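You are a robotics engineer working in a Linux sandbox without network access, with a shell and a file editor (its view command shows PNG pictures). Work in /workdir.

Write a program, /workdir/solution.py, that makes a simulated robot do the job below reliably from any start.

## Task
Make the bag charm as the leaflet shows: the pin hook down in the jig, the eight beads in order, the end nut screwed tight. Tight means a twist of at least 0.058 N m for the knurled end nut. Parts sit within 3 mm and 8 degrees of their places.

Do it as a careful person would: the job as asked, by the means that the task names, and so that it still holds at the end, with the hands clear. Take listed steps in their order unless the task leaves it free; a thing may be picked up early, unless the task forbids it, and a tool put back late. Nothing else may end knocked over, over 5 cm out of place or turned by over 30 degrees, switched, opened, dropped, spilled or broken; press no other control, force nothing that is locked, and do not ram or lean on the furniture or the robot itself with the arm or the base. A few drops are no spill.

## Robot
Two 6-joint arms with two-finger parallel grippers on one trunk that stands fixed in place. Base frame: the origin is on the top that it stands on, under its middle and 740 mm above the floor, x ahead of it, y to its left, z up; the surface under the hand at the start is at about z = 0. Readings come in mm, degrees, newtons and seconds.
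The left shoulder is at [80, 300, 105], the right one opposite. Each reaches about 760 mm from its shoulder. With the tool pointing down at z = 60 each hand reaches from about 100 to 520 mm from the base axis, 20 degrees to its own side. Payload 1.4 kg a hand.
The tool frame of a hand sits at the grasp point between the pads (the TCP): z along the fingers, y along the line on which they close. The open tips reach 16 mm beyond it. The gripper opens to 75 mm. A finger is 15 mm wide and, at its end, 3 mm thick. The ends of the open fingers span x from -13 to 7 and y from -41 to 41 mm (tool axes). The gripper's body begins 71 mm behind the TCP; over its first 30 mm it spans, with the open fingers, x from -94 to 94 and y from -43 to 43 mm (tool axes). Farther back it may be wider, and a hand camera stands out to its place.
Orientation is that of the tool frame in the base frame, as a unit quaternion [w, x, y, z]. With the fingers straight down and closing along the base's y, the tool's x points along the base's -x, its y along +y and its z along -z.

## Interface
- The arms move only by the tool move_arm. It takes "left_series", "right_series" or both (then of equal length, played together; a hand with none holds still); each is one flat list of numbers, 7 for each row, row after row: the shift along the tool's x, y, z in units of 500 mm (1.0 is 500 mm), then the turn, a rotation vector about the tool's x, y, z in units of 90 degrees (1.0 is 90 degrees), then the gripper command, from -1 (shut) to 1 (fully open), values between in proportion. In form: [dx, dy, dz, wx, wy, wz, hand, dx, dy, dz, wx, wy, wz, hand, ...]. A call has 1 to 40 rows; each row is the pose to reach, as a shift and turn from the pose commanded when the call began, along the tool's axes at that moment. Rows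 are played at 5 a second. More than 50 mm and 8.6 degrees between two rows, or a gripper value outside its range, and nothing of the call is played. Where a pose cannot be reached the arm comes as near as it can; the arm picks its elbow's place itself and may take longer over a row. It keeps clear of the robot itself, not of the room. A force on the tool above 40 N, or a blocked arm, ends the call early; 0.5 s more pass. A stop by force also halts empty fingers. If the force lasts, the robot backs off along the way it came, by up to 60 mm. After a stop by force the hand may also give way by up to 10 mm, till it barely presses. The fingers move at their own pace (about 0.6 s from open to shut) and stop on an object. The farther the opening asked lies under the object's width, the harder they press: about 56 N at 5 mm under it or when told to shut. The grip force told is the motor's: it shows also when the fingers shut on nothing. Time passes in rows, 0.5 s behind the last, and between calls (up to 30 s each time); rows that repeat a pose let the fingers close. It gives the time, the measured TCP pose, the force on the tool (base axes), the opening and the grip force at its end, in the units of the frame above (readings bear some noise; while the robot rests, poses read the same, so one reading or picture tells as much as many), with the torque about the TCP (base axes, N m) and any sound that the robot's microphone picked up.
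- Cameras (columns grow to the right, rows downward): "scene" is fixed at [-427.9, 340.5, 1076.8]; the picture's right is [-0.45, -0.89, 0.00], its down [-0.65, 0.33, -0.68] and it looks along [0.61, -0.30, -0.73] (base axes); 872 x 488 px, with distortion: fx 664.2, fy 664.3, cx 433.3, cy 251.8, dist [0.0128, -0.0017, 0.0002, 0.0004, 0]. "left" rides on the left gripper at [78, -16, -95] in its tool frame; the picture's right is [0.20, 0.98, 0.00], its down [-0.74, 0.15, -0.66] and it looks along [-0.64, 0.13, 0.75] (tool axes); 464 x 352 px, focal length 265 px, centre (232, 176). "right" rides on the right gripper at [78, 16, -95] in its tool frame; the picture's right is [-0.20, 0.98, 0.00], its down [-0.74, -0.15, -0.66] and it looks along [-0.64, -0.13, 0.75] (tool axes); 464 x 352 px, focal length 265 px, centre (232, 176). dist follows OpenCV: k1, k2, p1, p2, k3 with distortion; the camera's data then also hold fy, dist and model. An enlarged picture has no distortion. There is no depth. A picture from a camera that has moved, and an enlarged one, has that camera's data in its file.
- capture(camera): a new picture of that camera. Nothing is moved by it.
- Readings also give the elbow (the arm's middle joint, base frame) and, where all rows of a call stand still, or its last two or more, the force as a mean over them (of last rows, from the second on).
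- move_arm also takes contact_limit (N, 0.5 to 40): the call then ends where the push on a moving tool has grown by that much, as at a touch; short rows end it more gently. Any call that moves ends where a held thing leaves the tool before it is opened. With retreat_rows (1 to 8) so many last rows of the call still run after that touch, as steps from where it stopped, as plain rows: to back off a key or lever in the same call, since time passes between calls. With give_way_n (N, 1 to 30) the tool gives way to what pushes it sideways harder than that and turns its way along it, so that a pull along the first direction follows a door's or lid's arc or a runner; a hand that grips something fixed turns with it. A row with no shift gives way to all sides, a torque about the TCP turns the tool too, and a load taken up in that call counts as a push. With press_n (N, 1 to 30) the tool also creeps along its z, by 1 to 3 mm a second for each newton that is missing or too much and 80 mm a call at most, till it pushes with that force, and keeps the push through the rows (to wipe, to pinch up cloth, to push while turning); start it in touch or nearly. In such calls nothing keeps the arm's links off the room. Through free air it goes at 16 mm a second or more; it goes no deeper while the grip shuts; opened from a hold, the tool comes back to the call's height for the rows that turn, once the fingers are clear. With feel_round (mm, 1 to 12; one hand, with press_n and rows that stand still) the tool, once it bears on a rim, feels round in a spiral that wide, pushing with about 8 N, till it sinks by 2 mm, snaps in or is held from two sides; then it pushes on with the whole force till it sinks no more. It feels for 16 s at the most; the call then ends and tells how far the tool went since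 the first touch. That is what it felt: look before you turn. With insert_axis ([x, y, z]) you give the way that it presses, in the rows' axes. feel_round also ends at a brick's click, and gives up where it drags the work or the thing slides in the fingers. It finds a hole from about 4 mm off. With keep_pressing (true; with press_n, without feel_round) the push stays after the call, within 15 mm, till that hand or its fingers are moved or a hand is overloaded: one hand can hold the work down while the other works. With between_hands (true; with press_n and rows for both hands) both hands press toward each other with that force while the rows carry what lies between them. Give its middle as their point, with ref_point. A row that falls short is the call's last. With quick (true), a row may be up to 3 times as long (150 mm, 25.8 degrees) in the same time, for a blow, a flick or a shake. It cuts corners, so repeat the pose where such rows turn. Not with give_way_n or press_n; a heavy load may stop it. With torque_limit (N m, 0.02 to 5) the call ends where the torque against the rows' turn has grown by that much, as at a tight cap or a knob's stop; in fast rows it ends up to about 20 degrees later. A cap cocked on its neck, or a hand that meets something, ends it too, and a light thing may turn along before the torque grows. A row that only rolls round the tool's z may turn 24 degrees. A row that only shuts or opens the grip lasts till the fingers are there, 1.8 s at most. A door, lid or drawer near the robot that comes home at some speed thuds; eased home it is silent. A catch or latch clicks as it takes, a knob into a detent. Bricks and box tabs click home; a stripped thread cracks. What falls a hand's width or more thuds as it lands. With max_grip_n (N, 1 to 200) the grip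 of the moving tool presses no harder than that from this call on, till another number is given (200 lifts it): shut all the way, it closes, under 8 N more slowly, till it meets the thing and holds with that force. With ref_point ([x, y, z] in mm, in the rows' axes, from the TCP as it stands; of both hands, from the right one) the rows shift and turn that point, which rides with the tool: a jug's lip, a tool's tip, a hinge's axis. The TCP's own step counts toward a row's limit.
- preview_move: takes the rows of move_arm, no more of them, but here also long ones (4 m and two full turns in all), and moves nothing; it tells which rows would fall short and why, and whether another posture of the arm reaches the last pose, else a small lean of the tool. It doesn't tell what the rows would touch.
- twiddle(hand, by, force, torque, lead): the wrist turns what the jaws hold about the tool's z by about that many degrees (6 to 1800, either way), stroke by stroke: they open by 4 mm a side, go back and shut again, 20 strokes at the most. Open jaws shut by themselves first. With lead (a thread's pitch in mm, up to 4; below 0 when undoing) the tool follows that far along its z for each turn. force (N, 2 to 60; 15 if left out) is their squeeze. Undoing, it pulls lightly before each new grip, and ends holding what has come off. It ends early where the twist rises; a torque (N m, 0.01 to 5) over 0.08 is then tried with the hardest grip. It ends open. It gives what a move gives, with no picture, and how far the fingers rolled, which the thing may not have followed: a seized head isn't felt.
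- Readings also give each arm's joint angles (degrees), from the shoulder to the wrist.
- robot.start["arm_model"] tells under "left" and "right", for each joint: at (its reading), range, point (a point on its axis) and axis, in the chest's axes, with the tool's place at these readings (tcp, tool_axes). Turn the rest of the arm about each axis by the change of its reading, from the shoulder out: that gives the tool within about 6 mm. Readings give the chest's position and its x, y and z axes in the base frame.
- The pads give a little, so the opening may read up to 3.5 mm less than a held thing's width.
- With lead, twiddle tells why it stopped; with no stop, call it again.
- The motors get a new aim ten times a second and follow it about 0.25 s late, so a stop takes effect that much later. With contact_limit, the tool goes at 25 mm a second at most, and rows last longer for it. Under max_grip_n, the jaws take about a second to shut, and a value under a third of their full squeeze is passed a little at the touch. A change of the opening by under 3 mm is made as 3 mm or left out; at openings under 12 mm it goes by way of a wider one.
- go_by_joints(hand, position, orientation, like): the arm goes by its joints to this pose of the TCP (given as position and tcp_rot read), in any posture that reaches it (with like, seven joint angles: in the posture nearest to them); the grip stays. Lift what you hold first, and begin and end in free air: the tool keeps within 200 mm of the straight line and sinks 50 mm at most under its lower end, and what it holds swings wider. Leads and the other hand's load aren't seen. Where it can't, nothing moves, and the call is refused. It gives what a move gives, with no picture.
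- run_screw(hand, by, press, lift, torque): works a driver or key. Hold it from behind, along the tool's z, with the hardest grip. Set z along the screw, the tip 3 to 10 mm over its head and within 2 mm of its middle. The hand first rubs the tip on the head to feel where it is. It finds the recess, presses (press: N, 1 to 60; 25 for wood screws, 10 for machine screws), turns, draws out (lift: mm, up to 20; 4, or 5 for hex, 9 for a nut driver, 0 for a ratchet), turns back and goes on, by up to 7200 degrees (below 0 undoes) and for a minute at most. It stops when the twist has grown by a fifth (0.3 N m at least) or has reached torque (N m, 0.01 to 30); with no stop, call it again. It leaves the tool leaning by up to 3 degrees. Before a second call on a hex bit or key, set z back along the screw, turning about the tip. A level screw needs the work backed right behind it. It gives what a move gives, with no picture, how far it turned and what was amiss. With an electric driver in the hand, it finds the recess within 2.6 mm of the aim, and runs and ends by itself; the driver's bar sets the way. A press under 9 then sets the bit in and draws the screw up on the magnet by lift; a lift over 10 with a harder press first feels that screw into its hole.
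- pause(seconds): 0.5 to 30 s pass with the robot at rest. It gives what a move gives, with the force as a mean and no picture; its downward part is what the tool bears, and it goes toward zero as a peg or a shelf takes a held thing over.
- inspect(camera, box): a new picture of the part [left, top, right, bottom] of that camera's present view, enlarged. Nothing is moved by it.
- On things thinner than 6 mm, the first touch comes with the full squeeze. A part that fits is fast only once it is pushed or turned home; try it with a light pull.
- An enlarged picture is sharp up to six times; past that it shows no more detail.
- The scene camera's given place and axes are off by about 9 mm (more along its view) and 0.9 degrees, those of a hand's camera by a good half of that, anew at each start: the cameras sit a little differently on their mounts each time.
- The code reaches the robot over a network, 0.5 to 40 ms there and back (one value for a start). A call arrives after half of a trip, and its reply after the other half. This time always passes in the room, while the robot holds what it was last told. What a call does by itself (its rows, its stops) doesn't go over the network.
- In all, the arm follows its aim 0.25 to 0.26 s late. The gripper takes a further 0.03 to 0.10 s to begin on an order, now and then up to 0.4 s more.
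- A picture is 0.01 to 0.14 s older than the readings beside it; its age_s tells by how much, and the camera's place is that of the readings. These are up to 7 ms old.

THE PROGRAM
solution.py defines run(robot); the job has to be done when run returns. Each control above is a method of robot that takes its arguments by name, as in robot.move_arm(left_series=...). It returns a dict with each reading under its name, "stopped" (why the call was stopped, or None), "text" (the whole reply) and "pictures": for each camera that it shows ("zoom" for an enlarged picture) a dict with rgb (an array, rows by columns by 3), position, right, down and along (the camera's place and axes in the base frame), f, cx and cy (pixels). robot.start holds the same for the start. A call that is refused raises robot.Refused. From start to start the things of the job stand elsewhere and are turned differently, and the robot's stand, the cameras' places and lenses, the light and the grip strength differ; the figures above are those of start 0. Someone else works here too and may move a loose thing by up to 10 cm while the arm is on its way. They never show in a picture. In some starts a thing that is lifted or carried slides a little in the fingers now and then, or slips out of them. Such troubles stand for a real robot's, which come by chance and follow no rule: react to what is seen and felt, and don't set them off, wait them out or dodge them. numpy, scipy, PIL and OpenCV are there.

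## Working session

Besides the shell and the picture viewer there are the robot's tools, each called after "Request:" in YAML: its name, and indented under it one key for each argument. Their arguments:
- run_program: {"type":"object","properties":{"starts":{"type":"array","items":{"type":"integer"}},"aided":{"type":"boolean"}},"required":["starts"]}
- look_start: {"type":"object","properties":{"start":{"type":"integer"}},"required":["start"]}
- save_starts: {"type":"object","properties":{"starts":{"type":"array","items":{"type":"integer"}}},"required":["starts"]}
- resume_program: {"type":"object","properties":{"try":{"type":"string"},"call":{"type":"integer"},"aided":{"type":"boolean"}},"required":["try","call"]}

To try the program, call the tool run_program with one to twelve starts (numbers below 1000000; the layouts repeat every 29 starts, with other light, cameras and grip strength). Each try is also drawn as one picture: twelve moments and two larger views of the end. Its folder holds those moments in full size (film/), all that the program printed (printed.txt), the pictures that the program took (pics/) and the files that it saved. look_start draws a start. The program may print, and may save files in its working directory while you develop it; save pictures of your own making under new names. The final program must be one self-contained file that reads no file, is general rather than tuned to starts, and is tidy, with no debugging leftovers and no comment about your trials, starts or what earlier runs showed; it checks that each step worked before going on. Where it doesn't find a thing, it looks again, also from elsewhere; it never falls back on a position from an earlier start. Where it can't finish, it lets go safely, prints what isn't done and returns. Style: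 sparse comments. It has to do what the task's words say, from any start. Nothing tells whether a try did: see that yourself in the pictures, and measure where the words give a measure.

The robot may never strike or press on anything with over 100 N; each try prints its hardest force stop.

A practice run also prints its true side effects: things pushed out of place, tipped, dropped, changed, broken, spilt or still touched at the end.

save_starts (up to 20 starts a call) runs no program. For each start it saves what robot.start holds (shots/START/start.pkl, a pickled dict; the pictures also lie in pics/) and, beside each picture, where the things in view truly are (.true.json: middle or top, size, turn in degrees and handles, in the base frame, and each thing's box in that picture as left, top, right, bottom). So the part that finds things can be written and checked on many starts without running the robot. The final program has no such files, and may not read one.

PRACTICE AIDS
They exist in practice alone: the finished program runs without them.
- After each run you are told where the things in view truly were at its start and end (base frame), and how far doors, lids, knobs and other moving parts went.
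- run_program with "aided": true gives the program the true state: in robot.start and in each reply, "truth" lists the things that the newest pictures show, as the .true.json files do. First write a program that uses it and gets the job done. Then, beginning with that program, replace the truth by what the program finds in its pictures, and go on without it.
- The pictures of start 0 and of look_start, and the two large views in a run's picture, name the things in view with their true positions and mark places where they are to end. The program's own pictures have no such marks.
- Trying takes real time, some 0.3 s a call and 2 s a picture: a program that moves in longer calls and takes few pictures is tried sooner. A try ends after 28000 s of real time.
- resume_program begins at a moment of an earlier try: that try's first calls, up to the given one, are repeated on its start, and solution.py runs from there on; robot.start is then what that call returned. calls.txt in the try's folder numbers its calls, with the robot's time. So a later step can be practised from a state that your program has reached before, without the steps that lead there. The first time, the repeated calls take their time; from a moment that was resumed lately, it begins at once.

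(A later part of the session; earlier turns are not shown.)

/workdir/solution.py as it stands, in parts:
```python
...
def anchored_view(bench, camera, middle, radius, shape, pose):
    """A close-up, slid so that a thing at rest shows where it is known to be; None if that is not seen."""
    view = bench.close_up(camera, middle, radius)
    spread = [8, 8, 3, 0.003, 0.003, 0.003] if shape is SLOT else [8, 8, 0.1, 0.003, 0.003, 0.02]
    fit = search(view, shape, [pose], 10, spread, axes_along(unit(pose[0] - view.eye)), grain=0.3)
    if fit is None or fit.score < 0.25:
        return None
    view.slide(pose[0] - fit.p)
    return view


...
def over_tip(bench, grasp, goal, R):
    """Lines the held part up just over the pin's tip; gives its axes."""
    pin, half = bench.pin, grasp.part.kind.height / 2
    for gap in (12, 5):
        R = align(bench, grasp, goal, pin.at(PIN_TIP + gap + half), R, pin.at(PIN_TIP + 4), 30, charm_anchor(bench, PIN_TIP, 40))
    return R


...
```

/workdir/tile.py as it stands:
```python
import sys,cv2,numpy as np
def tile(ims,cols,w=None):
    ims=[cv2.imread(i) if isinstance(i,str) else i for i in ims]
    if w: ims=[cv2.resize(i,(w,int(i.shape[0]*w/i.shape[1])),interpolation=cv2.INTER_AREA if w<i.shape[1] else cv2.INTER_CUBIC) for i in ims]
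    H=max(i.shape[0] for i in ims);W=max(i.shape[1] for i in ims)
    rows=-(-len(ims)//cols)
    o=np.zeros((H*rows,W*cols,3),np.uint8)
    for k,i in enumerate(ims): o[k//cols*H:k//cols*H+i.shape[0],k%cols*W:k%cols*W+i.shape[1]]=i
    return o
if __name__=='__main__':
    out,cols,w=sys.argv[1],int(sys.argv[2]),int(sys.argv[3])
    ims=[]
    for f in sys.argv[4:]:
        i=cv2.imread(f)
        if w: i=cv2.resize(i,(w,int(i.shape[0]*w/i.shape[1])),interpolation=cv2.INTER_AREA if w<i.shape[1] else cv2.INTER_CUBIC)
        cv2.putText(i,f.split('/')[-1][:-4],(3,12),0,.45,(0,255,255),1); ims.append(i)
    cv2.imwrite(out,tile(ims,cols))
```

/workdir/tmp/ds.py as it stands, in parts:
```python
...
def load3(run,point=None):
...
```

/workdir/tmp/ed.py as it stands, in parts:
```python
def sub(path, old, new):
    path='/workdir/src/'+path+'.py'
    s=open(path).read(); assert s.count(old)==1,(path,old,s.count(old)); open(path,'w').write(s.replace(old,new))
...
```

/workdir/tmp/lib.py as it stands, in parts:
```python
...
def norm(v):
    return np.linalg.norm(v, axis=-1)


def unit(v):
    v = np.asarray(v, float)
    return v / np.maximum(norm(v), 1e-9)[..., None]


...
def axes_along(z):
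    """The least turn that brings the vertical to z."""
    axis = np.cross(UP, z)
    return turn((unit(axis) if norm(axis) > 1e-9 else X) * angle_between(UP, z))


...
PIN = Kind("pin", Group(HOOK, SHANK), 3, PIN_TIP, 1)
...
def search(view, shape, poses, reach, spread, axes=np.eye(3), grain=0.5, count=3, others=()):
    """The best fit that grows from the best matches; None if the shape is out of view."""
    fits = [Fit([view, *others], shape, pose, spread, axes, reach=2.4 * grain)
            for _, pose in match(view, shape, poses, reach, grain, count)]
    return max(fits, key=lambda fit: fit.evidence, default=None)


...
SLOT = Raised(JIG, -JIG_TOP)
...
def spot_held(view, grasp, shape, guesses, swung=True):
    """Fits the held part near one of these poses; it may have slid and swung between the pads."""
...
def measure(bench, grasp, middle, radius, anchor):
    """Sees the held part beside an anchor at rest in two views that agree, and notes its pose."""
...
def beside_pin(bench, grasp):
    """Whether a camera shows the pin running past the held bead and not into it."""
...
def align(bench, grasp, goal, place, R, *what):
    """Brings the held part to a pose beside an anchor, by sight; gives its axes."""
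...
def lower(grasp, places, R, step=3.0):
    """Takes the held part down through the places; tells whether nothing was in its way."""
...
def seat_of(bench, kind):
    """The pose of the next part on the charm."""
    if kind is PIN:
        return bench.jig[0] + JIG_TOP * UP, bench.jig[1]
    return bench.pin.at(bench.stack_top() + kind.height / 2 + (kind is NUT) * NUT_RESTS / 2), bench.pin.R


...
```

View /workdir/tmp/o.png

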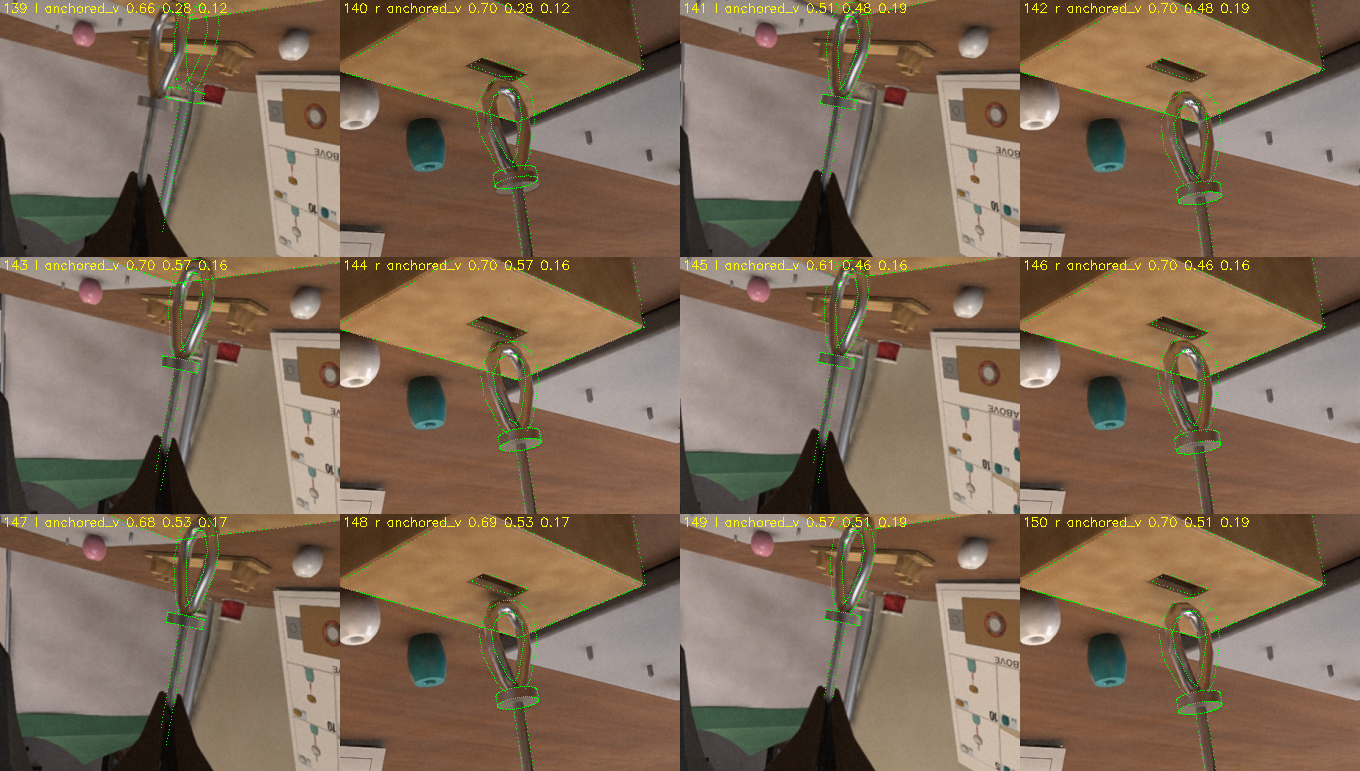

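```bash
cd /workdir && export OMP_NUM_THREADS=1 OPENBLAS_NUM_THREADS=1 && cd tmp && python show.py w276 030_161 196-225
```

```text
(no output)
```

View /workdir/tmp/o.png

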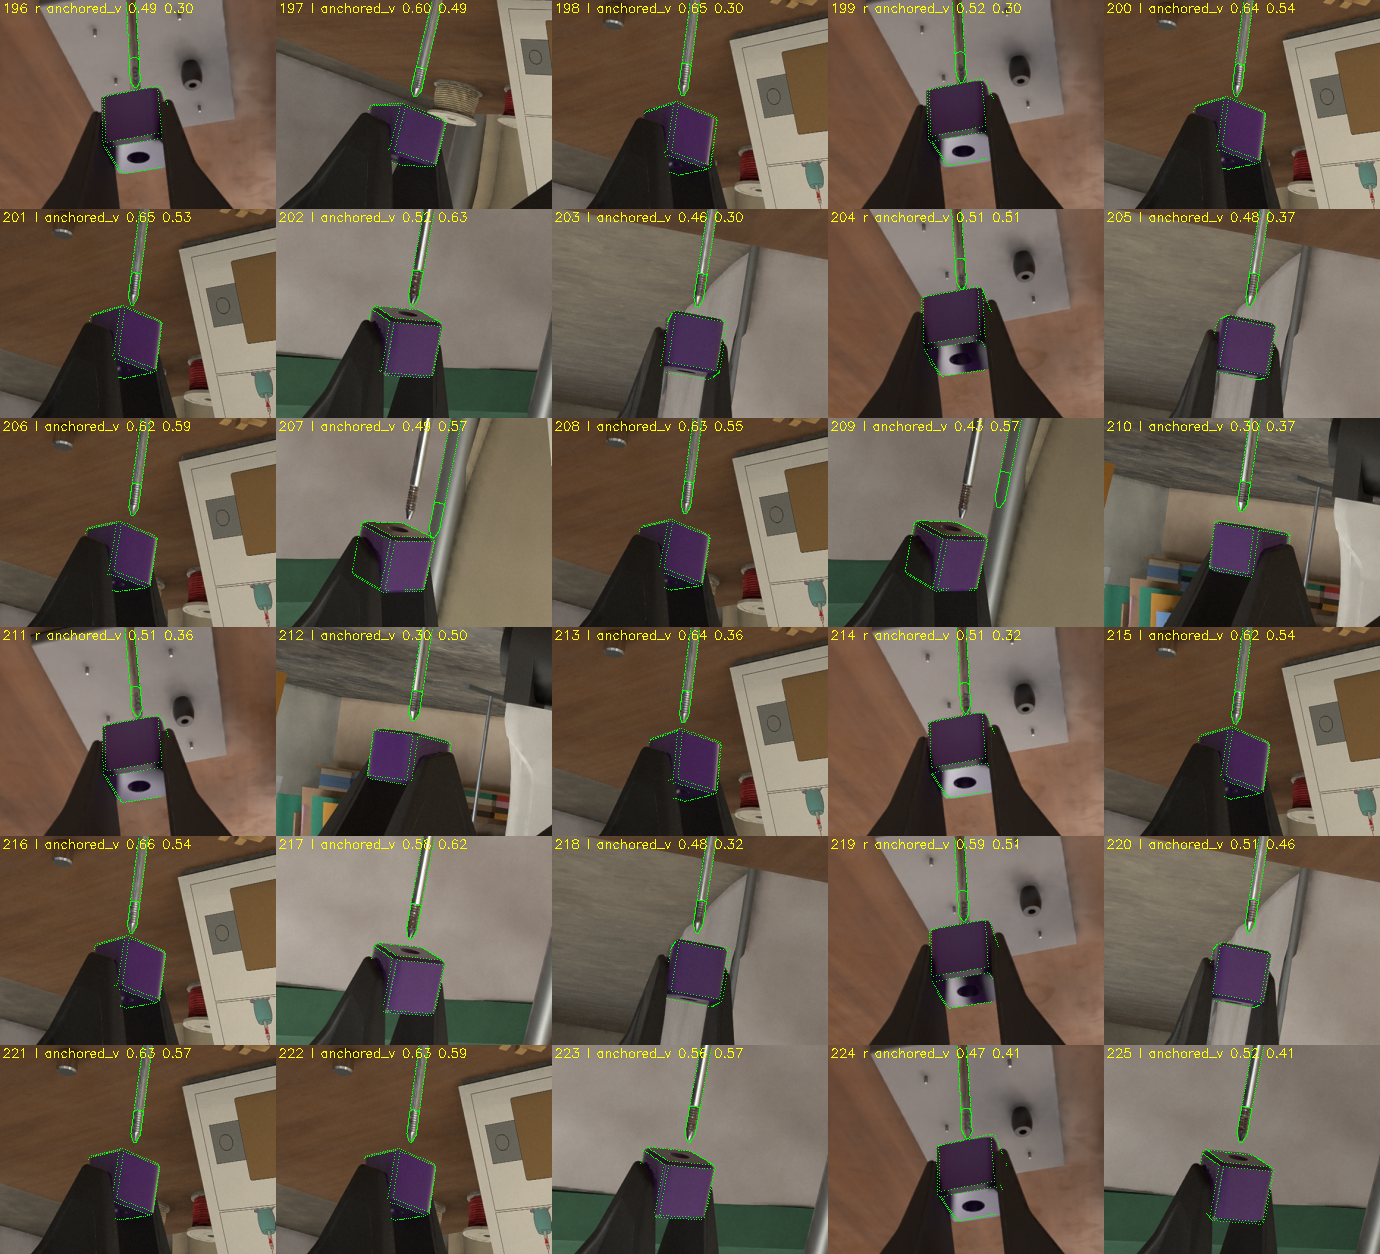

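```bash
cd /workdir && export OMP_NUM_THREADS=1 OPENBLAS_NUM_THREADS=1 && cat > tmp/t47.py <<'E'
import re,glob,sys,numpy as np,collections
np.set_printoptions(precision=2,suppress=True,linewidth=200)
stats=collections.defaultdict(list)
for d in sorted(sum([glob.glob('/workdir/runs/%s_start*'%r) for r in sys.argv[1:]],[])):
    kind=None; spots=0; ms=[]; stage=0
    for l in open(d+'/out.txt'):
        m=re.search(r'STEP (\w+) ?(\w*)',l)
        if m: kind=m[2] or m[1]; stage=0; ms=[]
        if ' spot_held(' in l: spots+=1
        if ' measure(' in l:
            m=re.search(r'-> \(\[([^\]]*)\]',l); ms.append((spots,np.array(m[1].split(),float) if m else None)); spots=0
        if ' beside_pin(' in l: spots=0
        if ' align(' in l:
            place=np.array(re.search(r'open\d+\) \[([^\]]*)\]',l)[1].split(),float)
            stats[kind,stage%2 if kind!='stand_pin' else 0].append((len(ms),np.mean([s for s,_ in ms]),np.linalg.norm((ms[0][1]-place)[:2]) if ms[0][1] is not None else np.nan,'TROUBLE' in l)); ms=[]; stage+=1
for k in sorted(stats):
    a=np.array(stats[k],float); print(k,'n',len(a),'measures %.2f max %d'%(a[:,0].mean(),a[:,0].max()),'views/measure %.2f'%a[:,1].mean(),'first off med %.2f p90 %.2f max %.1f'%(np.nanmedian(a[:,2]),np.nanpercentile(a[:,2],90),np.nanmax(a[:,2])),'troubles',int(a[:,3].sum()))
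E
python tmp/t47.py 028 029 030; grep -c "lower(.*False" runs/0{28,29,30}_*/out.txt | tr '\n' ' '; grep -c "beside_pin(.*True" runs/0{28,29,30}_*/out.txt | tr '\n' ' '
```

```text
('gold', 0) n 37 measures 2.14 max 4 views/measure 2.23 first off med 2.26 p90 3.33 max 5.4 troubles 7
('gold', 1) n 30 measures 1.50 max 3 views/measure 2.00 first off med 0.81 p90 1.08 max 1.3 troubles 0
('orange', 0) n 16 measures 2.50 max 6 views/measure 2.07 first off med 1.95 p90 2.65 max 3.3 troubles 0
('orange', 1) n 16 measures 1.38 max 2 views/measure 2.00 first off med 0.59 p90 1.01 max 1.2 troubles 0
('purple', 0) n 15 measures 2.73 max 4 views/measure 2.22 first off med 1.61 p90 3.50 max 4.3 troubles 0
('purple', 1) n 15 measures 2.93 max 7 views/measure 2.29 first off med 0.84 p90 1.15 max 3.2 troubles 1
('stand_pin', 0) n 22 measures 2.95 max 7 views/measure 2.00 first off med 1.79 p90 2.56 max 4.1 troubles 1
('start_nut', 0) n 12 measures 2.25 max 4 views/measure 2.59 first off med 1.84 p90 2.95 max 3.4 troubles 0
('start_nut', 1) n 12 measures 1.67 max 3 views/measure 2.17 first off med 0.89 p90 1.20 max 1.2 troubles 0
('teal', 0) n 47 measures 1.74 max 4 views/measure 2.40 first off med 1.79 p90 2.87 max 5.2 troubles 17
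('teal', 1) n 30 measures 1.33 max 2 views/measure 2.02 first off med 0.69 p90 1.08 max 1.3 troubles 0
('white', 0) n 37 measures 2.14 max 5 views/measure 2.49 first off med 1.68 p90 3.09 max 3.8 troubles 6
('white', 1) n 31 measures 1.42 max 5 views/measure 2.00 first off med 0.72 p90 1.17 max 1.7 troubles 0
runs/028_start11/out.txt:3 runs/028_start15/out.txt:0 runs/028_start19/out.txt:0 runs/028_start26/out.txt:0 runs/028_start5/out.txt:0 runs/028_start8/out.txt:0 runs/029_start117/out.txt:0 runs/029_start121/out.txt:0 runs/029_start124/out.txt:0 runs/029_start125/out.txt:0 runs/029_start133/out.txt:0 runs/029_start140/out.txt:0 runs/030_start146/out.txt:0 runs/030_start153/out.txt:0 runs/030_start157/out.txt:0 runs/030_start161/out.txt:0 runs/030_start170/out.txt:0 runs/030_start173/out.txt:0 runs/028_start11/out.txt:0 runs/028_start15/out.txt:0 runs/028_start19/out.txt:0 runs/028_start26/out.txt:0 runs/028_start5/out.txt:0 runs/028_start8/out.txt:0 runs/029_start117/out.txt:0 runs/029_start121/out.txt:0 runs/029_start124/out.txt:0 runs/029_start125/out.txt:0 runs/029_start133/out.txt:0 runs/029_start140/out.txt:0 runs/030_start146/out.txt:0 runs/030_start153/out.txt:0 runs/030_start157/out.txt:0 runs/030_start161/out.txt:0 runs/030_start170/out.txt:0 runs/030_start173/out.txt:0 
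```

```bash
cd /workdir && export OMP_NUM_THREADS=1 OPENBLAS_NUM_THREADS=1 && cd tmp && cat > t48.py <<'E'
from ds import *
for run in ('030_173','030_161','030_170','030_153','030_157','030_146','029_121','029_125','029_133','029_140','029_117','029_124','028_11','028_15','028_19','028_26'):
    b,V=load3(run,'stand_pin1'); end=[s for n,s in b.D['points'] if n=='stand_pin1'][0]['call']; out={}
    pose=seat_of(b,PIN)
    for v in V:
        if v.tag=='anchored_view' and v.e['call']<end:
            fit=search(v,SLOT,[pose],10,[8,8,3,.003,.003,.003],axes_along(unit(pose[0]-v.eye)),grain=.3)
            if fit: out.setdefault(v.camera.side[0],[]).append('%.2f/%.2f/%.0f'%(fit.one_sided,fit.score,norm(fit.p-pose[0])))
    print(run,' | '.join(k+' '+' '.join(x[:6]) for k,x in out.items()),flush=True)
E
python t48.py
```

```text
030_173 r 0.68/0.54/3 0.57/0.63/3 0.55/0.63/3 0.59/0.59/3 | l 0.67/0.72/2 0.67/0.72/2 0.66/0.73/1 0.67/0.72/1 0.65/0.72/1 0.33/0.71/1
030_161 r 0.67/0.63/2 0.28/0.70/1 | l 0.66/0.73/4 0.63/0.71/4
030_170 l 0.98/0.54/4 0.98/0.61/10 0.97/0.45/6 0.90/0.65/2 0.99/0.56/8 0.90/0.64/1 | r 0.65/0.80/1 0.64/0.81/1 0.64/0.81/1 0.64/0.80/1 0.64/0.81/1 0.64/0.80/1
030_153 r 0.68/0.58/1 0.69/0.57/2 0.65/0.58/2 0.66/0.58/1 | l 0.61/0.78/2 0.63/0.79/2 0.62/0.78/2 0.62/0.79/2 0.60/0.76/2 0.28/0.73/2
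030_157 r 0.58/0.56/2 0.49/0.59/1 0.54/0.59/1 | l 0.66/0.74/2 0.66/0.74/2 0.66/0.74/2 0.64/0.72/2 0.24/0.71/1
030_146 r 0.82/0.44/3 0.82/0.39/3 0.51/0.63/3 0.32/0.70/3 0.31/0.70/2 0.32/0.69/1 | l 0.64/0.75/3 0.64/0.74/3 0.65/0.74/3 0.62/0.73/2
029_121 r 0.55/0.64/3 0.54/0.60/2 0.54/0.58/2 | l 0.60/0.79/3 0.60/0.80/3 0.60/0.80/3 0.59/0.76/3 0.27/0.66/1
029_125 r 0.58/0.63/2 0.57/0.66/2 0.24/0.70/2 | l 0.76/0.80/1 0.75/0.80/1 0.75/0.78/1
029_133 r 0.74/0.54/1 0.71/0.57/1 0.73/0.57/2 | l 0.72/0.77/2 0.71/0.77/2 0.72/0.77/2 0.69/0.76/2 0.24/0.71/2
029_140 r 0.45/0.57/4 0.24/0.65/4 0.30/0.72/1 | l 0.59/0.81/1 0.59/0.81/1 0.57/0.79/1
029_117 r 0.77/0.36/7 0.47/0.09/8 0.35/0.08/7 0.77/0.30/7 0.30/0.73/3 | l 0.73/0.77/1 0.74/0.78/2 0.61/0.74/1 0.62/0.74/1 0.73/0.78/1 0.73/0.78/2Traceback (most recent call last):
  File "/workdir/tmp/t48.py", line 3, in <module>
    b,V=load3(run,'stand_pin1'); end=[s for n,s in b.D['points'] if n=='stand_pin1'][0]['call']; out={}
        ~~~~~^^^^^^^^^^^^^^^^^^
  File "/workdir/tmp/ds.py", line 89, in load3
    restore(b,D['state'] if point is None else [s for n,s in D['points'] if n==point][-1])
                                               ~~~~~~~~~~~~~~~~~~~~~~~~~~~~~~~~~~~~~~^^^^
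IndexError: list index out of range
```

```bash
cd /workdir && export OMP_NUM_THREADS=1 OPENBLAS_NUM_THREADS=1 && PYTHONPATH=tmp python - <<'E'
from ed import *
sub('job','''    fit = search(view, shape, [pose], 10, spread, axes_along(unit(pose[0] - view.eye)), grain=0.3)
    if fit is None or fit.score < 0.25:
        return None
''','''    for reach in (4.5, 10):
        fit = search(view, shape, [pose], reach, spread, axes_along(unit(pose[0] - view.eye)), grain=0.3)
        if fit and fit.score > 0.48:
            break
    if fit is None or fit.score < 0.25 or (shape is SLOT and fit.one_sided > 0.87):
        return None
''')
sub('job',"    for gap in (12, 5):\n","    for gap in (12, 10 if grasp.part.kind.square else 5):\n")
E
./build.sh solution.py src/dev.py src/full.py && python -c "import ast;ast.parse(open('solution.py').read())"; cat tmp/sum.sh
```

```text
#!/bin/bash
for d in /workdir/runs/$1_start*; do echo "== ${d##*/}"; grep -h "MISHAP\|BUG\|TRUTH.*purple\|CUBE\|END rss\|TEXT" $d/out.txt | grep -v "torque grew" | cut -c1-${2:-170} | head -${3:-24}; done
```

Request:
run_program:
  starts: [182,186,176,178,180,181]
  aided: true

```text
start 182: the program ran to its end; ended at 1014 s after 1170 calls; force stops 0; side effects: none; picture: runs/032_start182/film.png
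truly, at the start (base frame, mm): charm pin middle [328.0, -303.0, 22.0], turned 0.0 degrees; gold disc bead middle [304.0, -134.0, 5.0], turned 22.0 degrees; teal barrel bead middle [251.0, -154.0, 10.0], turned -70.0 degrees; white round bead middle [389.0, 20.0, 9.0], turned -146.0 degrees; large orange bead middle [91.0, -158.0, 12.0], turned 115.0 degrees; white round bead middle [101.0, -88.0, 9.0], turned -111.0 degrees; purple cube bead middle [90.0, -44.0, 9.0], turned 175.0 degrees; teal barrel bead middle [107.0, 33.0, 10.0], turned -175.0 degrees; gold disc bead middle [366.0, -118.0, 5.0], turned 90.0 degrees; knurled end nut middle [22.0, -197.0, 8.0], turned 11.0 degrees; pin rest middle [329.0, -306.0, 13.0], turned -90.0 degrees; leaflet middle [550.0, -214.0, 133.0], turned -94.0 degrees; pink round bead middle [235.0, -290.0, 19.0], turned -90.0 degrees; bead board middle [205.0, -290.0, 8.0], turned -90.0 degrees; sealed bead jar middle [630.0, 290.0, 40.0], turned -81.0 degrees; green cube bead middle [235.0, 145.0, 19.0], turned -90.0 degrees
truly, at the end (base frame, mm): gold disc bead middle [180.0, -100.0, 166.0], turned 129.0 degrees; white round bead middle [180.0, -100.0, 75.0], turned -56.0 degrees; large orange bead middle [180.0, -100.0, 95.0], turned 169.0 degrees; teal barrel bead middle [180.0, -100.0, 56.0], turned 88.0 degrees; gold disc bead middle [180.0, -100.0, 41.0], turned 51.0 degrees; knurled end nut middle [22.0, -197.0, 8.0], turned 11.0 degrees; pink round bead middle [235.0, -290.0, 19.0], turned -90.0 degrees; bead board middle [205.0, -290.0, 8.0], turned -90.0 degrees; pin rest middle [329.0, -306.0, 13.0], turned -90.0 degrees; green cube bead middle [235.0, 145.0, 19.0], turned -90.0 degrees; bead board middle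 [205.0, 90.0, 8.0], turned -90.0 degrees
Not done: setting the nut on, screwing the nut tight (the nut part cannot be reached).

start 186: the program ran to its end; ended at 1334 s after 909 calls; force stops 1, the hardest at 62 N; side effects: none; picture: runs/032_start186/film.png
truly, at the start (base frame, mm): charm pin middle [361.0, -185.0, 22.0], turned -8.0 degrees; gold disc bead middle [132.0, 411.0, 5.0], turned 100.0 degrees; teal barrel bead middle [280.0, -182.0, 20.0], turned -33.0 degrees; white round bead middle [318.0, 228.0, 9.0], turned 135.0 degrees; large orange bead middle [109.0, -3.0, 12.0], turned 31.0 degrees; white round bead middle [239.0, -285.0, 9.0], turned 36.0 degrees; purple cube bead middle [52.0, 72.0, 9.0], turned 9.0 degrees; teal barrel bead middle [267.0, 4.0, 10.0], turned -29.0 degrees; gold disc bead middle [329.0, 142.0, 5.0], turned 58.0 degrees; knurled end nut middle [284.0, -289.0, 8.0], turned 2.0 degrees; pin rest middle [361.0, -188.0, 13.0], turned -98.0 degrees; green cube bead middle [235.0, 295.0, 19.0], turned -90.0 degrees; bead board middle [205.0, 240.0, 8.0], turned -90.0 degrees; pink round bead middle [253.0, -137.0, 19.0], turned -90.0 degrees; bead board middle [223.0, -137.0, 8.0], turned -90.0 degrees; sealed bead jar middle [630.0, 440.0, 40.0], turned -81.0 degrees
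truly, at the end (base frame, mm): gold disc bead middle [180.0, 50.0, 166.0], turned -123.0 degrees; teal barrel bead middle [179.0, 50.0, 152.0], turned -81.0 degrees; white round bead middle [180.0, 50.0, 75.0], turned 150.0 degrees; large orange bead middle [180.0, 49.0, 95.0], turned 135.0 degrees; white round bead middle [180.0, 50.0, 116.0], turned 16.0 degrees; purple cube bead middle [180.0, 50.0, 133.0], turned -91.0 degrees; teal barrel bead middle [180.0, 50.0, 56.0], turned 63.0 degrees; gold disc bead middle [179.0, 50.0, 41.0], turned 79.0 degrees; green cube bead middle [235.0, 295.0, 19.0], turned -90.0 degrees; bead board middle [205.0, 240.0, 8.0], turned -90.0 degrees; bead board middle [223.0, -137.0, 8.0], turned -90.0 degrees; pink round bead middle [253.0, -137.0, 19.0], turned -90.0 degrees; pin rest middle [361.0, -188.0, 13.0], turned -98.0 degrees
The charm is made.

start 176: the program ran to its end; ended at 1012 s after 818 calls; force stops 0; side effects: none; picture: runs/032_start176/film.png
truly, at the start (base frame, mm): charm pin middle [418.0, -160.0, 22.0], turned -2.0 degrees; gold disc bead middle [339.0, 86.0, 5.0], turned -83.0 degrees; teal barrel bead middle [404.0, 125.0, 10.0], turned -174.0 degrees; white round bead middle [373.0, -11.0, 9.0], turned 27.0 degrees; large orange bead middle [184.0, 34.0, 12.0], turned -137.0 degrees; white round bead middle [412.0, 175.0, 9.0], turned -166.0 degrees; purple cube bead middle [285.0, 170.0, 19.0], turned -48.0 degrees; teal barrel bead middle [334.0, -10.0, 10.0], turned 90.0 degrees; gold disc bead middle [160.0, -131.0, 5.0], turned 73.0 degrees; knurled end nut middle [324.0, -73.0, 18.0], turned 171.0 degrees; pin rest middle [418.0, -163.0, 13.0], turned -92.0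 degrees; bead board middle [256.0, 237.0, 8.0], turned -75.0 degrees; pink round bead middle [335.0, -140.0, 19.0], turned -90.0 degrees; black barrel bead middle [227.0, 229.0, 20.0], turned -75.0 degrees; bead board middle [305.0, -140.0, 8.0], turned -90.0 degrees; leaflet middle [595.0, 30.0, 133.0], turned -84.0 degrees
truly, at the end (base frame, mm): gold disc bead middle [280.0, 51.0, 42.0], turned -147.0 degrees; teal barrel bead middle [281.0, 51.0, 56.0], turned 136.0 degrees; white round bead middle [280.0, 51.0, 75.0], turned 68.0 degrees; large orange bead middle [280.0, 50.0, 95.0], turned 169.0 degrees; white round bead middle [280.0, 51.0, 116.0], turned 157.0 degrees; purple cube bead middle [281.0, 50.0, 133.0], turned 1.0 degrees; teal barrel bead middle [280.0, 50.0, 152.0], turned 27.0 degrees; gold disc bead middle [281.0, 51.0, 166.0], turned 104.0 degrees; knurled end nut middle [280.0, 50.0, 178.0], turned 116.0 degrees; green cube bead middle [271.0, 298.0, 19.0], turned -75.0 degrees; bead board middle [256.0, 237.0, 8.0], turned -75.0 degrees; bead board middle [305.0, -140.0, 8.0], turned -90.0 degrees; pink round bead middle [335.0, -140.0, 19.0], turned -90.0 degrees; pin rest middle [419.0, -163.0, 13.0], turned -92.0 degrees
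The charm is made.

start 178: the program ran to its end; ended at 5532 s after 5608 calls; force stops 0; side effects: none; picture: runs/032_start178/film.png
truly, at the start (base frame, mm): charm pin middle [428.0, -34.0, 22.0], turned -2.0 degrees; gold disc bead middle [241.0, 207.0, 5.0], turned -151.0 degrees; teal barrel bead middle [405.0, 166.0, 10.0], turned 170.0 degrees; white round bead middle [203.0, 403.0, 9.0], turned 9.0 degrees; large orange bead middle [134.0, -11.0, 12.0], turned 4.0 degrees; white round bead middle [373.0, 95.0, 9.0], turned 38.0 degrees; purple cube bead middle [172.0, 104.0, 9.0], turned 148.0 degrees; teal barrel bead middle [304.0, 300.0, 20.0], turned -38.0 degrees; gold disc bead middle [291.0, -139.0, 16.0], turned -95.0 degrees; knurled end nut middle [251.0, 47.0, 8.0], turned 66.0 degrees; bead board middle [345.0, 335.0, 8.0], turned -88.0 degrees; black barrel bead middle [315.0, 334.0, 20.0], turned -88.0 degrees; green cube bead middle [373.0, 391.0, 19.0], turned -88.0 degrees; leaflet middle [614.0, 163.0, 133.0], turned -91.0 degrees; pink round bead middle [345.0, -79.0, 19.0], turned -82.0 degrees; bead board middle [316.0, -83.0, 8.0], turned -82.0 degrees
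truly, at the end (base frame, mm): charm pin middle [280.0, 150.0, 93.0], turned -90.0 degrees; gold disc bead middle [280.0, 150.0, 42.0], turned -127.0 degrees; teal barrel bead middle [409.0, 168.0, 10.0], turned 159.0 degrees; white round bead middle [280.0, 150.0, 75.0], turned -13.0 degrees; large orange bead middle [280.0, 149.0, 96.0], turned 65.0 degrees; purple cube bead middle [172.0, 104.0, 9.0], turned 148.0 degrees; teal barrel bead middle [280.0, 150.0, 56.0], turned -56.0 degrees; gold disc bead middle [443.0, 94.0, 22.0], turned 46.0 degrees; knurled end nut middle [251.0, 47.0, 8.0], turned 66.0 degrees; black barrel bead middle [315.0, 334.0, 20.0], turned -88.0 degrees; green cube bead middle [373.0, 391.0, 19.0], turned -88.0 degrees; bead board middle [345.0, 335.0, 8.0], turned -88.0 degrees
Not done: the white bead, the purple bead, the teal bead, the gold bead, setting the nut on, screwing the nut tight (a white part was not found).

start 180: the program ran to its end; ended at 1341 s after 1030 calls; force stops 0; side effects: none; picture: runs/032_start180/film.png
truly, at the start (base frame, mm): charm pin middle [446.0, -253.0, 22.0], turned 15.0 degrees; gold disc bead middle [313.0, 67.0, 15.0], turned 126.0 degrees; teal barrel bead middle [420.0, 34.0, 10.0], turned -36.0 degrees; white round bead middle [200.0, 209.0, 9.0], turned 91.0 degrees; large orange bead middle [381.0, -105.0, 12.0], turned -173.0 degrees; white round bead middle [210.0, -81.0, 9.0], turned -160.0 degrees; purple cube bead middle [426.0, 175.0, 9.0], turned -78.0 degrees; teal barrel bead middle [209.0, 3.0, 10.0], turned -151.0 degrees; gold disc bead middle [433.0, -90.0, 5.0], turned 113.0 degrees; knurled end nut middle [327.0, -24.0, 8.0], turned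 -45.0 degrees; pink round bead middle [335.0, -240.0, 19.0], turned -90.0 degrees; pin rest middle [447.0, -256.0, 13.0], turned -75.0 degrees; bead board middle [305.0, -240.0, 8.0], turned -90.0 degrees; green cube bead middle [335.0, 173.0, 19.0], turned -84.0 degrees; bead board middle [311.0, 115.0, 8.0], turned -84.0 degrees; black barrel bead middle [281.0, 112.0, 20.0], turned -84.0 degrees
truly, at the end (base frame, mm): gold disc bead middle [280.0, -49.0, 166.0], turned 6.0 degrees; teal barrel bead middle [280.0, -49.0, 56.0], turned -56.0 degrees; white round bead middle [281.0, -49.0, 116.0], turned 25.0 degrees; large orange bead middle [280.0, -49.0, 95.0], turned 133.0 degrees; white round bead middle [280.0, -49.0, 75.0], turned -128.0 degrees; purple cube bead middle [281.0, -49.0, 133.0], turned -93.0 degrees; teal barrel bead middle [281.0, -49.0, 152.0], turned -178.0 degrees; gold disc bead middle [280.0, -50.0, 41.0], turned 96.0 degrees; knurled end nut middle [280.0, -49.0, 178.0], turned 93.0 degrees; bead board middle [305.0, -240.0, 8.0], turned -90.0 degrees; pink round bead middle [335.0, -240.0, 19.0], turned -90.0 degrees; green cube bead middle [335.0, 173.0, 19.0], turned -84.0 degrees; pin rest middle [447.0, -256.0, 13.0], turned -75.0 degrees; black barrel bead middle [281.0, 112.0, 20.0], turned -84.0 degrees; bead board middle [311.0, 115.0, 8.0], turned -84.0 degrees
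The charm is made.

start 181: the program ran to its end; ended at 958 s after 770 calls; force stops 0; side effects: none; picture: runs/032_start181/film.png
truly, at the start (base frame, mm): charm pin middle [424.0, -208.0, 22.0], turned 14.0 degrees; gold disc bead middle [386.0, -93.0, 5.0], turned 2.0 degrees; teal barrel bead middle [408.0, -320.0, 10.0], turned 93.0 degrees; white round bead middle [142.0, 119.0, 9.0], turned 160.0 degrees; large orange bead middle [187.0, -178.0, 12.0], turned 38.0 degrees; white round bead middle [412.0, -38.0, 9.0], turned 105.0 degrees; purple cube bead middle [395.0, 163.0, 9.0], turned 175.0 degrees; teal barrel bead middle [215.0, 269.0, 10.0], turned -100.0 degrees; gold disc bead middle [276.0, -374.0, 5.0], turned -179.0 degrees; knurled end nut middle [344.0, -177.0, 18.0], turned -97.0 degrees; pink round bead middle [335.0, -240.0, 19.0], turned -90.0 degrees; pin rest middle [425.0, -211.0, 13.0], turned -76.0 degrees; green cube bead middle [335.0, 195.0, 19.0], turned -90.0 degrees; bead board middle [305.0, -240.0, 8.0], turned -90.0 degrees; bead board middle [305.0, 140.0, 8.0], turned -90.0 degrees; black barrel bead middle [275.0, 140.0, 20.0], turned -90.0 degrees
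truly, at the end (base frame, mm): charm pin middle [280.0, -50.0, 93.0], turned 88.0 degrees; gold disc bead middle [280.0, -50.0, 42.0], turned 91.0 degrees; teal barrel bead middle [281.0, -50.0, 56.0], turned 78.0 degrees; white round bead middle [280.0, -50.0, 116.0], turned 63.0 degrees; large orange bead middle [280.0, -50.0, 95.0], turned -17.0 degrees; white round bead middle [281.0, -50.0, 75.0], turned 47.0 degrees; purple cube bead middle [280.0, -50.0, 133.0], turned 179.0 degrees; teal barrel bead middle [280.0, -50.0, 152.0], turned 137.0 degrees; gold disc bead middle [280.0, -50.0, 166.0], turned -35.0 degrees; knurled end nut middle [280.0, -50.0, 178.0], turned -147.0 degrees; bead board middle [305.0, -240.0, 8.0], turned -90.0 degrees; pink round bead middle [335.0, -240.0, 19.0], turned -90.0 degrees; green cube bead middle [335.0, 195.0, 19.0], turned -90.0 degrees; black barrel bead middle [275.0, 140.0, 20.0], turned -90.0 degrees; bead board middle [305.0, 140.0, 8.0], turned -90.0 degrees; pin rest middle [424.0, -211.0, 13.0], turned -76.0 degrees
The charm is made.
```

```bash
cd /workdir && tmp/sum.sh 032 190 14
```

```text
== 032_start176
 217 c159 MISHAP stand_pin the fingers did not shut on the pin part
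 663 c506 TRUTH charm [280  50  93] y90 t0 | purple [281  50 133] y4 t0
 726 c552 TRUTH charm [280  50  93] y90 t0 | purple [281  50 133] y4 t0
 765 c591 TRUTH charm [280  50  93] y90 t0 | purple [281  50 133] y4 t0
 842 c637 TRUTH charm [280  50  93] y89 t0 | purple [281  50 133] y3 t0 | knurled [280  50 182] y79 t0
1379 c811 TRUTH charm [280  50  93] y88 t0 | purple [281  50 133] y1 t0 | knurled [280  50 178] y116 t0
1384 c818 TRUTH charm [280  50  93] y88 t0 | purple [281  50 133] y1 t0 | knurled [280  50 178] y116 t0
1384 c818 END rss 450.912 cpu 145.722291203
== 032_start178
 281 c188    TEXT move_arm stopped in row 2 (left hand): the held thing left the tool; the commanded pose is now the measured one
 281 c188 MISHAP thread stopped in row 2 (left hand): the held thing left the tool; the commanded pose is now the measured one
 776 c586 MISHAP traced a gold part was not found
1236 c988 MISHAP traced a gold part was not found
1650 c1359 MISHAP thread the teal part is not where it was
2144 c1797 MISHAP thread a white part was not found
2669 c2233 MISHAP thread a white part was not found
3056 c2592 MISHAP thread a white part was not found
3485 c2965 MISHAP thread a white part was not found
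3898 c3335 MISHAP thread a white part was not found
4418 c3783 MISHAP thread a white part was not found
4890 c4157 MISHAP thread a white part was not found
5347 c4532 MISHAP thread a white part was not found
5755 c4886 MISHAP thread a white part was not found
== 032_start180
 600 c467 TRUTH charm [280 -50  93] y90 t0 | purple [280 -50 133] y-88 t0
 648 c504 TRUTH charm [280 -50  93] y90 t0 | purple [280 -50 133] y-88 t0
 721 c568 TRUTH charm [280 -50  93] y90 t0 | purple [280 -51 133] y-88 t0
 831 c632 TRUTH charm [280 -50  93] y89 t0 | purple [281 -51 133] y-88 t0 | knurled [280 -50 182] y-19 t0
1525 c847 TRUTH charm [280 -50  93] y88 t0 | purple [281 -50 133] y-99 t0 | knurled [280 -50 178] y87 t0
1612 c894 TRUTH charm [280 -50  93] y92 t0 | purple [281 -50 133] y-89 t0 | knurled [280 -50 178] y97 t0
1908 c1022 TRUTH charm [280 -50  93] y88 t0 | purple [281 -49 133] y-93 t0 | knurled [280 -49 178] y93 t0
1916 c1030 TRUTH charm [280 -50  93] y88 t0 | purple [281 -49 133] y-93 t0 | knurled [280 -49 178] y93 t0
1916 c1030 END rss 487.568 cpu 126.206157936
== 032_start181
 593 c436 TRUTH charm [280 -50  93] y90 t0 | purple [281 -50 133] y-177 t0
 650 c481 TRUTH charm [280 -50  93] y90 t0 | purple [281 -50 133] y-177 t0
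 765 c559 TRUTH charm [280 -50  93] y90 t0 | purple [281 -50 133] y-177 t0
 848 c598 TRUTH charm [280 -50  93] y89 t0 | purple [281 -50 133] y-179 t0
1346 c763 TRUTH charm [280 -50  93] y88 t0 | purple [280 -50 133] y179 t0 | knurled [280 -50 178] y-147 t0
1353 c770 TRUTH charm [280 -50  93] y88 t0 | purple [280 -50 133] y179 t0 | knurled [280 -50 178] y-147 t0
1353 c770 END rss 476.476 cpu 139.487259073
== 032_start182
 275 c171 MISHAP stand_pin the pin part sits badly in the fingers
 389 c227    TEXT move_arm right hand out of reach, approached as far as the arm can: row 1 (row 1: the arm would meet the robot's body; short by 17.0 mm and 3.0 degrees)
 389 c227 MISHAP stand_pin the arm did not get to a pose
 635 c392 MISHAP thread no clear way for the arm
 824 c481 TRUTH charm [ 180 -100   93] y90 t0 | purple [ 181 -100  133] y93 t0
 875 c519 TRUTH charm [ 180 -100   93] y90 t0 | purple [ 181 -100  133] y93 t0
 923 c568 TRUTH charm [ 180 -100   93] y90 t0 | purple [ 181 -100  133] y93 t0
 959 c658 MISHAP start_nut the nut part cannot be reached
 964 c664 TRUTH charm [ 180 -100   93] y90 t0 | purple [ 181 -100  133] y93 t0
 992 c714 MISHAP start_nut the nut part cannot be reached
 998 c720 TRUTH charm [ 180 -100   93] y90 t0 | purple [ 181 -100  133] y93 t0
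1035 c772 MISHAP start_nut the nut part cannot be reached
1041 c778 TRUTH charm [ 180 -100   93] y90 t0 | purple [ 181 -100  133] y93 t0
1086 c838 MISHAP start_nut the nut part cannot be reached
== 032_start186
 342 c210    TEXT move_arm stops so far: 1, the hardest at 62 N | stopped in row 12 (left hand): the force on the tool passed its limit at 62 N (the readings are from after the stop); the co
 342 c210 MISHAP thread stopped in row 12 (left hand): the force on the tool passed its limit at 62 N (the readings are from after the stop); the commanded pose is now the measured one
 343 c212    TEXT move_arm stops so far: 1, the hardest at 62 N
 345 c213    TEXT move_arm stops so far: 1, the hardest at 62 N
 347 c214    TEXT move_arm stops so far: 1, the hardest at 62 N
 351 c217    TEXT move_arm stops so far: 1, the hardest at 62 N
 355 c220    TEXT move_arm stops so far: 1, the hardest at 62 N
 356 c221    TEXT move_arm stops so far: 1, the hardest at 62 N
 356 c222    TEXT move_arm stops so far: 1, the hardest at 62 N
 357 c223    TEXT move_arm stops so far: 1, the hardest at 62 N
 358 c225    TEXT move_arm stops so far: 1, the hardest at 62 N
 360 c226    TEXT move_arm stops so far: 1, the hardest at 62 N
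 362 c227    TEXT move_arm stops so far: 1, the hardest at 62 N
 363 c228    TEXT move_arm stops so far: 1, the hardest at 62 N
```

```bash
cd /workdir && cat > tmp/seg.sh <<'E'
#!/bin/bash
# seg.sh run start c0 c1 [width]
awk -v a=$3 -v b=$4 '$2 ~ /^c/ {c=substr($2,2)+0; if (c>=a && c<=b) print}' /workdir/runs/$1_start$2/out.txt | grep -v "spot_held\|stops so far: [0-9]*, the hardest at [0-9]* N$" | sed -e 's/  */ /g; s/\[ /[/g; s/ \]/]/g' | cut -c1-${5:-200}
E
chmod +x tmp/seg.sh; tmp/seg.sh 032 186 195 225 330; echo; tmp/seg.sh 032 182 569 660 200 | awk '!/park/' | head -50
```

```text
 297 c196 go left [177.9 51.5 201.7] err [0.4 0.4 0.2] F [-1.0, -1.0, 0.9] open 16.6
 298 c198 measure(grasp(left hp[3. -0.3 12.4] axis[-0.51 -0. -0.86] open34) [178.81 47.84 184.07] 30 (,([178.81 47.84 180.07],arr))) -> ([178.67 47.69 189.76],arr)
 298 c198 align(grasp(left hp[3. -0.3 12.4] axis[-0.51 -0. -0.86] open34) [178.81 47.84 189.57] arr [178.81 47.84 184.07] 30 (,([178.81 47.84 180.07],arr))) -> arr
 300 c199 go left [178.4 52. 190.8] err [0.1 0.5 -0.5] F [0.4, -0.2, 1.8] open 16.6
 301 c200 go left [178.4 52. 179.8] err [0.7 0.3 -0.1] F [-0.2, -1.1, 0.8] open 16.6
 301 c200 lower(grasp(left hp[2.8 -1. 12.6] axis[-0.51 0. -0.86] open34) ([178.81 47.84 178.57],[178.81 47.84 167.57]) arr) -> True
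 302 c202 beside_pin(grasp(left hp[2.8 -1. 12.6] axis[-0.51 0. -0.86] open34)) -> False
 306 c203 go left [178.4 52. 102.3] err [-0.6 -0.5 0.2] F [0.3, 0.7, 1.1] open 16.6
 309 c207 confirm(gold@[178.8 47.8 41.1] z[0. 0. 1.]) -> fit([179. 47.8 41.2] z[0. 0. 1.] s0.60 e66 sh1.00)
 309 c208 TRUTH charm [180 50 93] y90 t0
 309 c208 checkpoint thread2
 309 c208 STEP thread teal
 339 c209 park(right [-0.96 0.23 1.74 0.99 0.16 0.94]) -> None
 342 c210 TEXT move_arm stops so far: 1, the hardest at 62 N | stopped in row 12 (left hand): the force on the tool passed its limit at 62 N (the readings are from after the stop); the commanded pose is now the measured one
 342 c210 examine(teal@[265.5 2.1 10.4] z[0. 0. 1.]) TROUBLE stopped in row 12 (left hand): the force on the tool passed its limit at 62 N (the readings are from after the stop); the commanded pose is now the measured one
 342 c210 MISHAP thread stopped in row 12 (left hand): the force on the tool passed its limit at 62 N (the readings are from after the stop); the commanded pose is now the measured one
 342 c210 STEP traced
 343 c212 let_go() -> None
 345 c213 park(left) -> None
 346 c213 park(right) -> None
 352 c219 stance(1.80) -> ([179.33 46.27 33.36],arr)
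 353 c219 crown_grasp(pin@[178.8 47.8 33.6] z[0. 0. 1.] [178.81 47.84 168.07]) -> (grasp(left hp[0. 0. 13.3] axis[-0.5 0. -0.87] open26),arr)
 357 c223 go left [177. 42.7 179.6] err [-0.1 0.5 0.3] F [-0.2, -1.1, -0.7] open 36.1
 358 c225 go left [176.4 43.4 177.4] err [-0.4 0.3 -0.5] F [-0.1, 0.5, 0.9] open 36.1

 928 c571 examine(nut@[21.9 -197.8 7.6] z[-0. -0. 1.]) -> True
 929 c571 plan(nut@[19.4 -196.3 7.6] z[-0. 0. 1.]) -> None
 929 c571 handy_way(left [354.89 93.51 0.] nut@[19.4 -196.3 7.6] z[-0. 0. 1.]) -> ([0.82 -0.57 -0.],1.00)
 929 c571 handy_way(right [305.13 -94.31 0.] nut@[19.4 -196.3 7.6] z[-0. 0. 1.]) -> ([0.77 0.64 -0.],1.00)
 930 c571 plan(nut@[19.4 -196.3 7.6] z[-0. 0. 1.]) -> None
 938 c574 permitted(grasp(right hp[-1.5 0. 11.] axis[0.57 0. -0.82] open31)) -> False
 938 c575 permitted(grasp(right hp[-1.5 0. 11.] axis[0.5 0. -0.87] open31)) -> False
 939 c576 permitted(grasp(right hp[-1.5 0. 12.5] axis[0.57 0. -0.82] open31)) -> False
 939 c577 permitted(grasp(right hp[-1.5 0. 12.5] axis[0.42 0. -0.91] open31)) -> False
 939 c578 permitted(grasp(right hp[-1.5 0. 12.5] axis[0.5 0. -0.87] open31)) -> False
 939 c579 permitted(grasp(right hp[-1.5 0. 11.] axis[0.5 0. -0.87] open31)) -> False
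 939 c580 permitted(grasp(right hp[-1.5 0. 11.] axis[0.42 0. -0.91] open31)) -> False
 940 c581 permitted(grasp(right hp[-1.5 0. 12.5] axis[0.42 0. -0.91] open31)) -> False
 940 c582 permitted(grasp(right hp[-1.5 0. 11.] axis[0.42 0. -0.91] open31)) -> False
 940 c583 permitted(grasp(right hp[-1.5 0. 14.] axis[0.42 0. -0.91] open31)) -> False
 940 c584 permitted(grasp(right hp[-1.5 0. 12.5] axis[0.5 0. -0.87] open31)) -> False
 940 c585 permitted(grasp(right hp[-1.5 0. 12.5] axis[0.42 0. -0.91] open31)) -> False
 941 c586 permitted(grasp(right hp[-1.5 0. 14.] axis[0.5 0. -0.87] open31)) -> False
 941 c587 permitted(grasp(right hp[-1.5 0. 14.8] axis[0.5 0. -0.87] open31)) -> False
 941 c588 permitted(grasp(right hp[-1.5 0. 14.8] axis[0.34 0. -0.94] open31)) -> False
 941 c589 permitted(grasp(right hp[-1.5 0. 14.] axis[0.34 0. -0.94] open31)) -> False
 942 c590 permitted(grasp(right hp[1.4 0. 14.8] axis[0.26 0. -0.97] open31)) -> False
 942 c591 permitted(grasp(right hp[1. 0. 14.] axis[0.26 0. -0.97] open31)) -> False
 942 c591 plan(nut@[19.4 -196.3 7.6] z[-0. 0. 1.]) -> None
 944 c592 permitted(grasp(right hp[-1.5 0. 11.] axis[0.57 0. -0.82] open31)) -> False
 944 c593 permitted(grasp(right hp[-1.5 0. 11.] axis[0.5 0. -0.87] open31)) -> False
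 944 c594 permitted(grasp(right hp[-1.5 0. 12.5] axis[0.57 0. -0.82] open31)) -> False
 945 c595 permitted(grasp(right hp[-1.5 0. 12.5] axis[0.42 0. -0.91] open31)) -> False
 945 c596 permitted(grasp(right hp[-1.5 0. 12.5] axis[0.5 0. -0.87] open31)) -> False
 945 c597 permitted(grasp(right hp[-1.5 0. 11.] axis[0.5 0. -0.87] open31)) -> False
 945 c598 permitted(grasp(right hp[-1.5 0. 11.] axis[0.42 0. -0.91] open31)) -> False
 946 c599 permitted(grasp(right hp[-1.5 0. 12.5] axis[0.42 0. -0.91] open31)) -> False
 946 c600 permitted(grasp(right hp[-1.5 0. 11.] axis[0.42 0. -0.91] open31)) -> False
 946 c601 permitted(grasp(right hp[-1.5 0. 14.] axis[0.42 0. -0.91] open31)) -> False
 946 c602 permitted(grasp(right hp[-1.5 0. 12.5] axis[0.5 0. -0.87] open31)) -> False
 946 c603 permitted(grasp(right hp[-1.5 0. 12.5] axis[0.42 0. -0.91] open31)) -> False
 947 c604 permitted(grasp(right hp[-1.5 0. 12.5] axis[0.34 0. -0.94] open31)) -> False
 947 c605 permitted(grasp(right hp[-1.5 0. 14.] axis[0.5 0. -0.87] open31)) -> False
 947 c606 permitted(grasp(right hp[-1.5 0. 14.8] axis[0.5 0. -0.87] open31)) -> False
 947 c607 permitted(grasp(right hp[-1.5 0. 14.] axis[0.34 0. -0.94] open31)) -> False
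 947 c608 permitted(grasp(right hp[-1.5 0. 11.] axis[0.34 0. -0.94] open31)) -> False
 948 c609 permitted(grasp(right hp[-1.5 0. 12.5] axis[0.34 0. -0.94] open31)) -> False
 948 c610 permitted(grasp(right hp[-1.5 0. 11.] axis[0.34 0. -0.94] open31)) -> False
 948 c611 permitted(grasp(right hp[-1.5 0. 12.5] axis[0.34 0. -0.94] open31)) -> False
 948 c612 permitted(grasp(right hp[1. 0. 14.] axis[0.26 0. -0.97] open31)) -> False
 948 c613 permitted(grasp(right hp[1.4 0. 14.8] axis[0.26 0. -0.97] open31)) -> False
 949 c614 permitted(grasp(right hp[-0.5 0. 11.] axis[0.26 0. -0.97] open31)) -> False
 949 c615 permitted(grasp(right hp[0.2 0. 12.5] axis[0.26 0. -0.97] open31)) -> False
 949 c616 permitted(grasp(right hp[1. 0. 14.] axis[0.17 0. -0.98] open31)) -> False
 949 c617 permitted(grasp(right hp[1.4 0. 14.8] axis[0.17 0. -0.98] open31)) -> False
```

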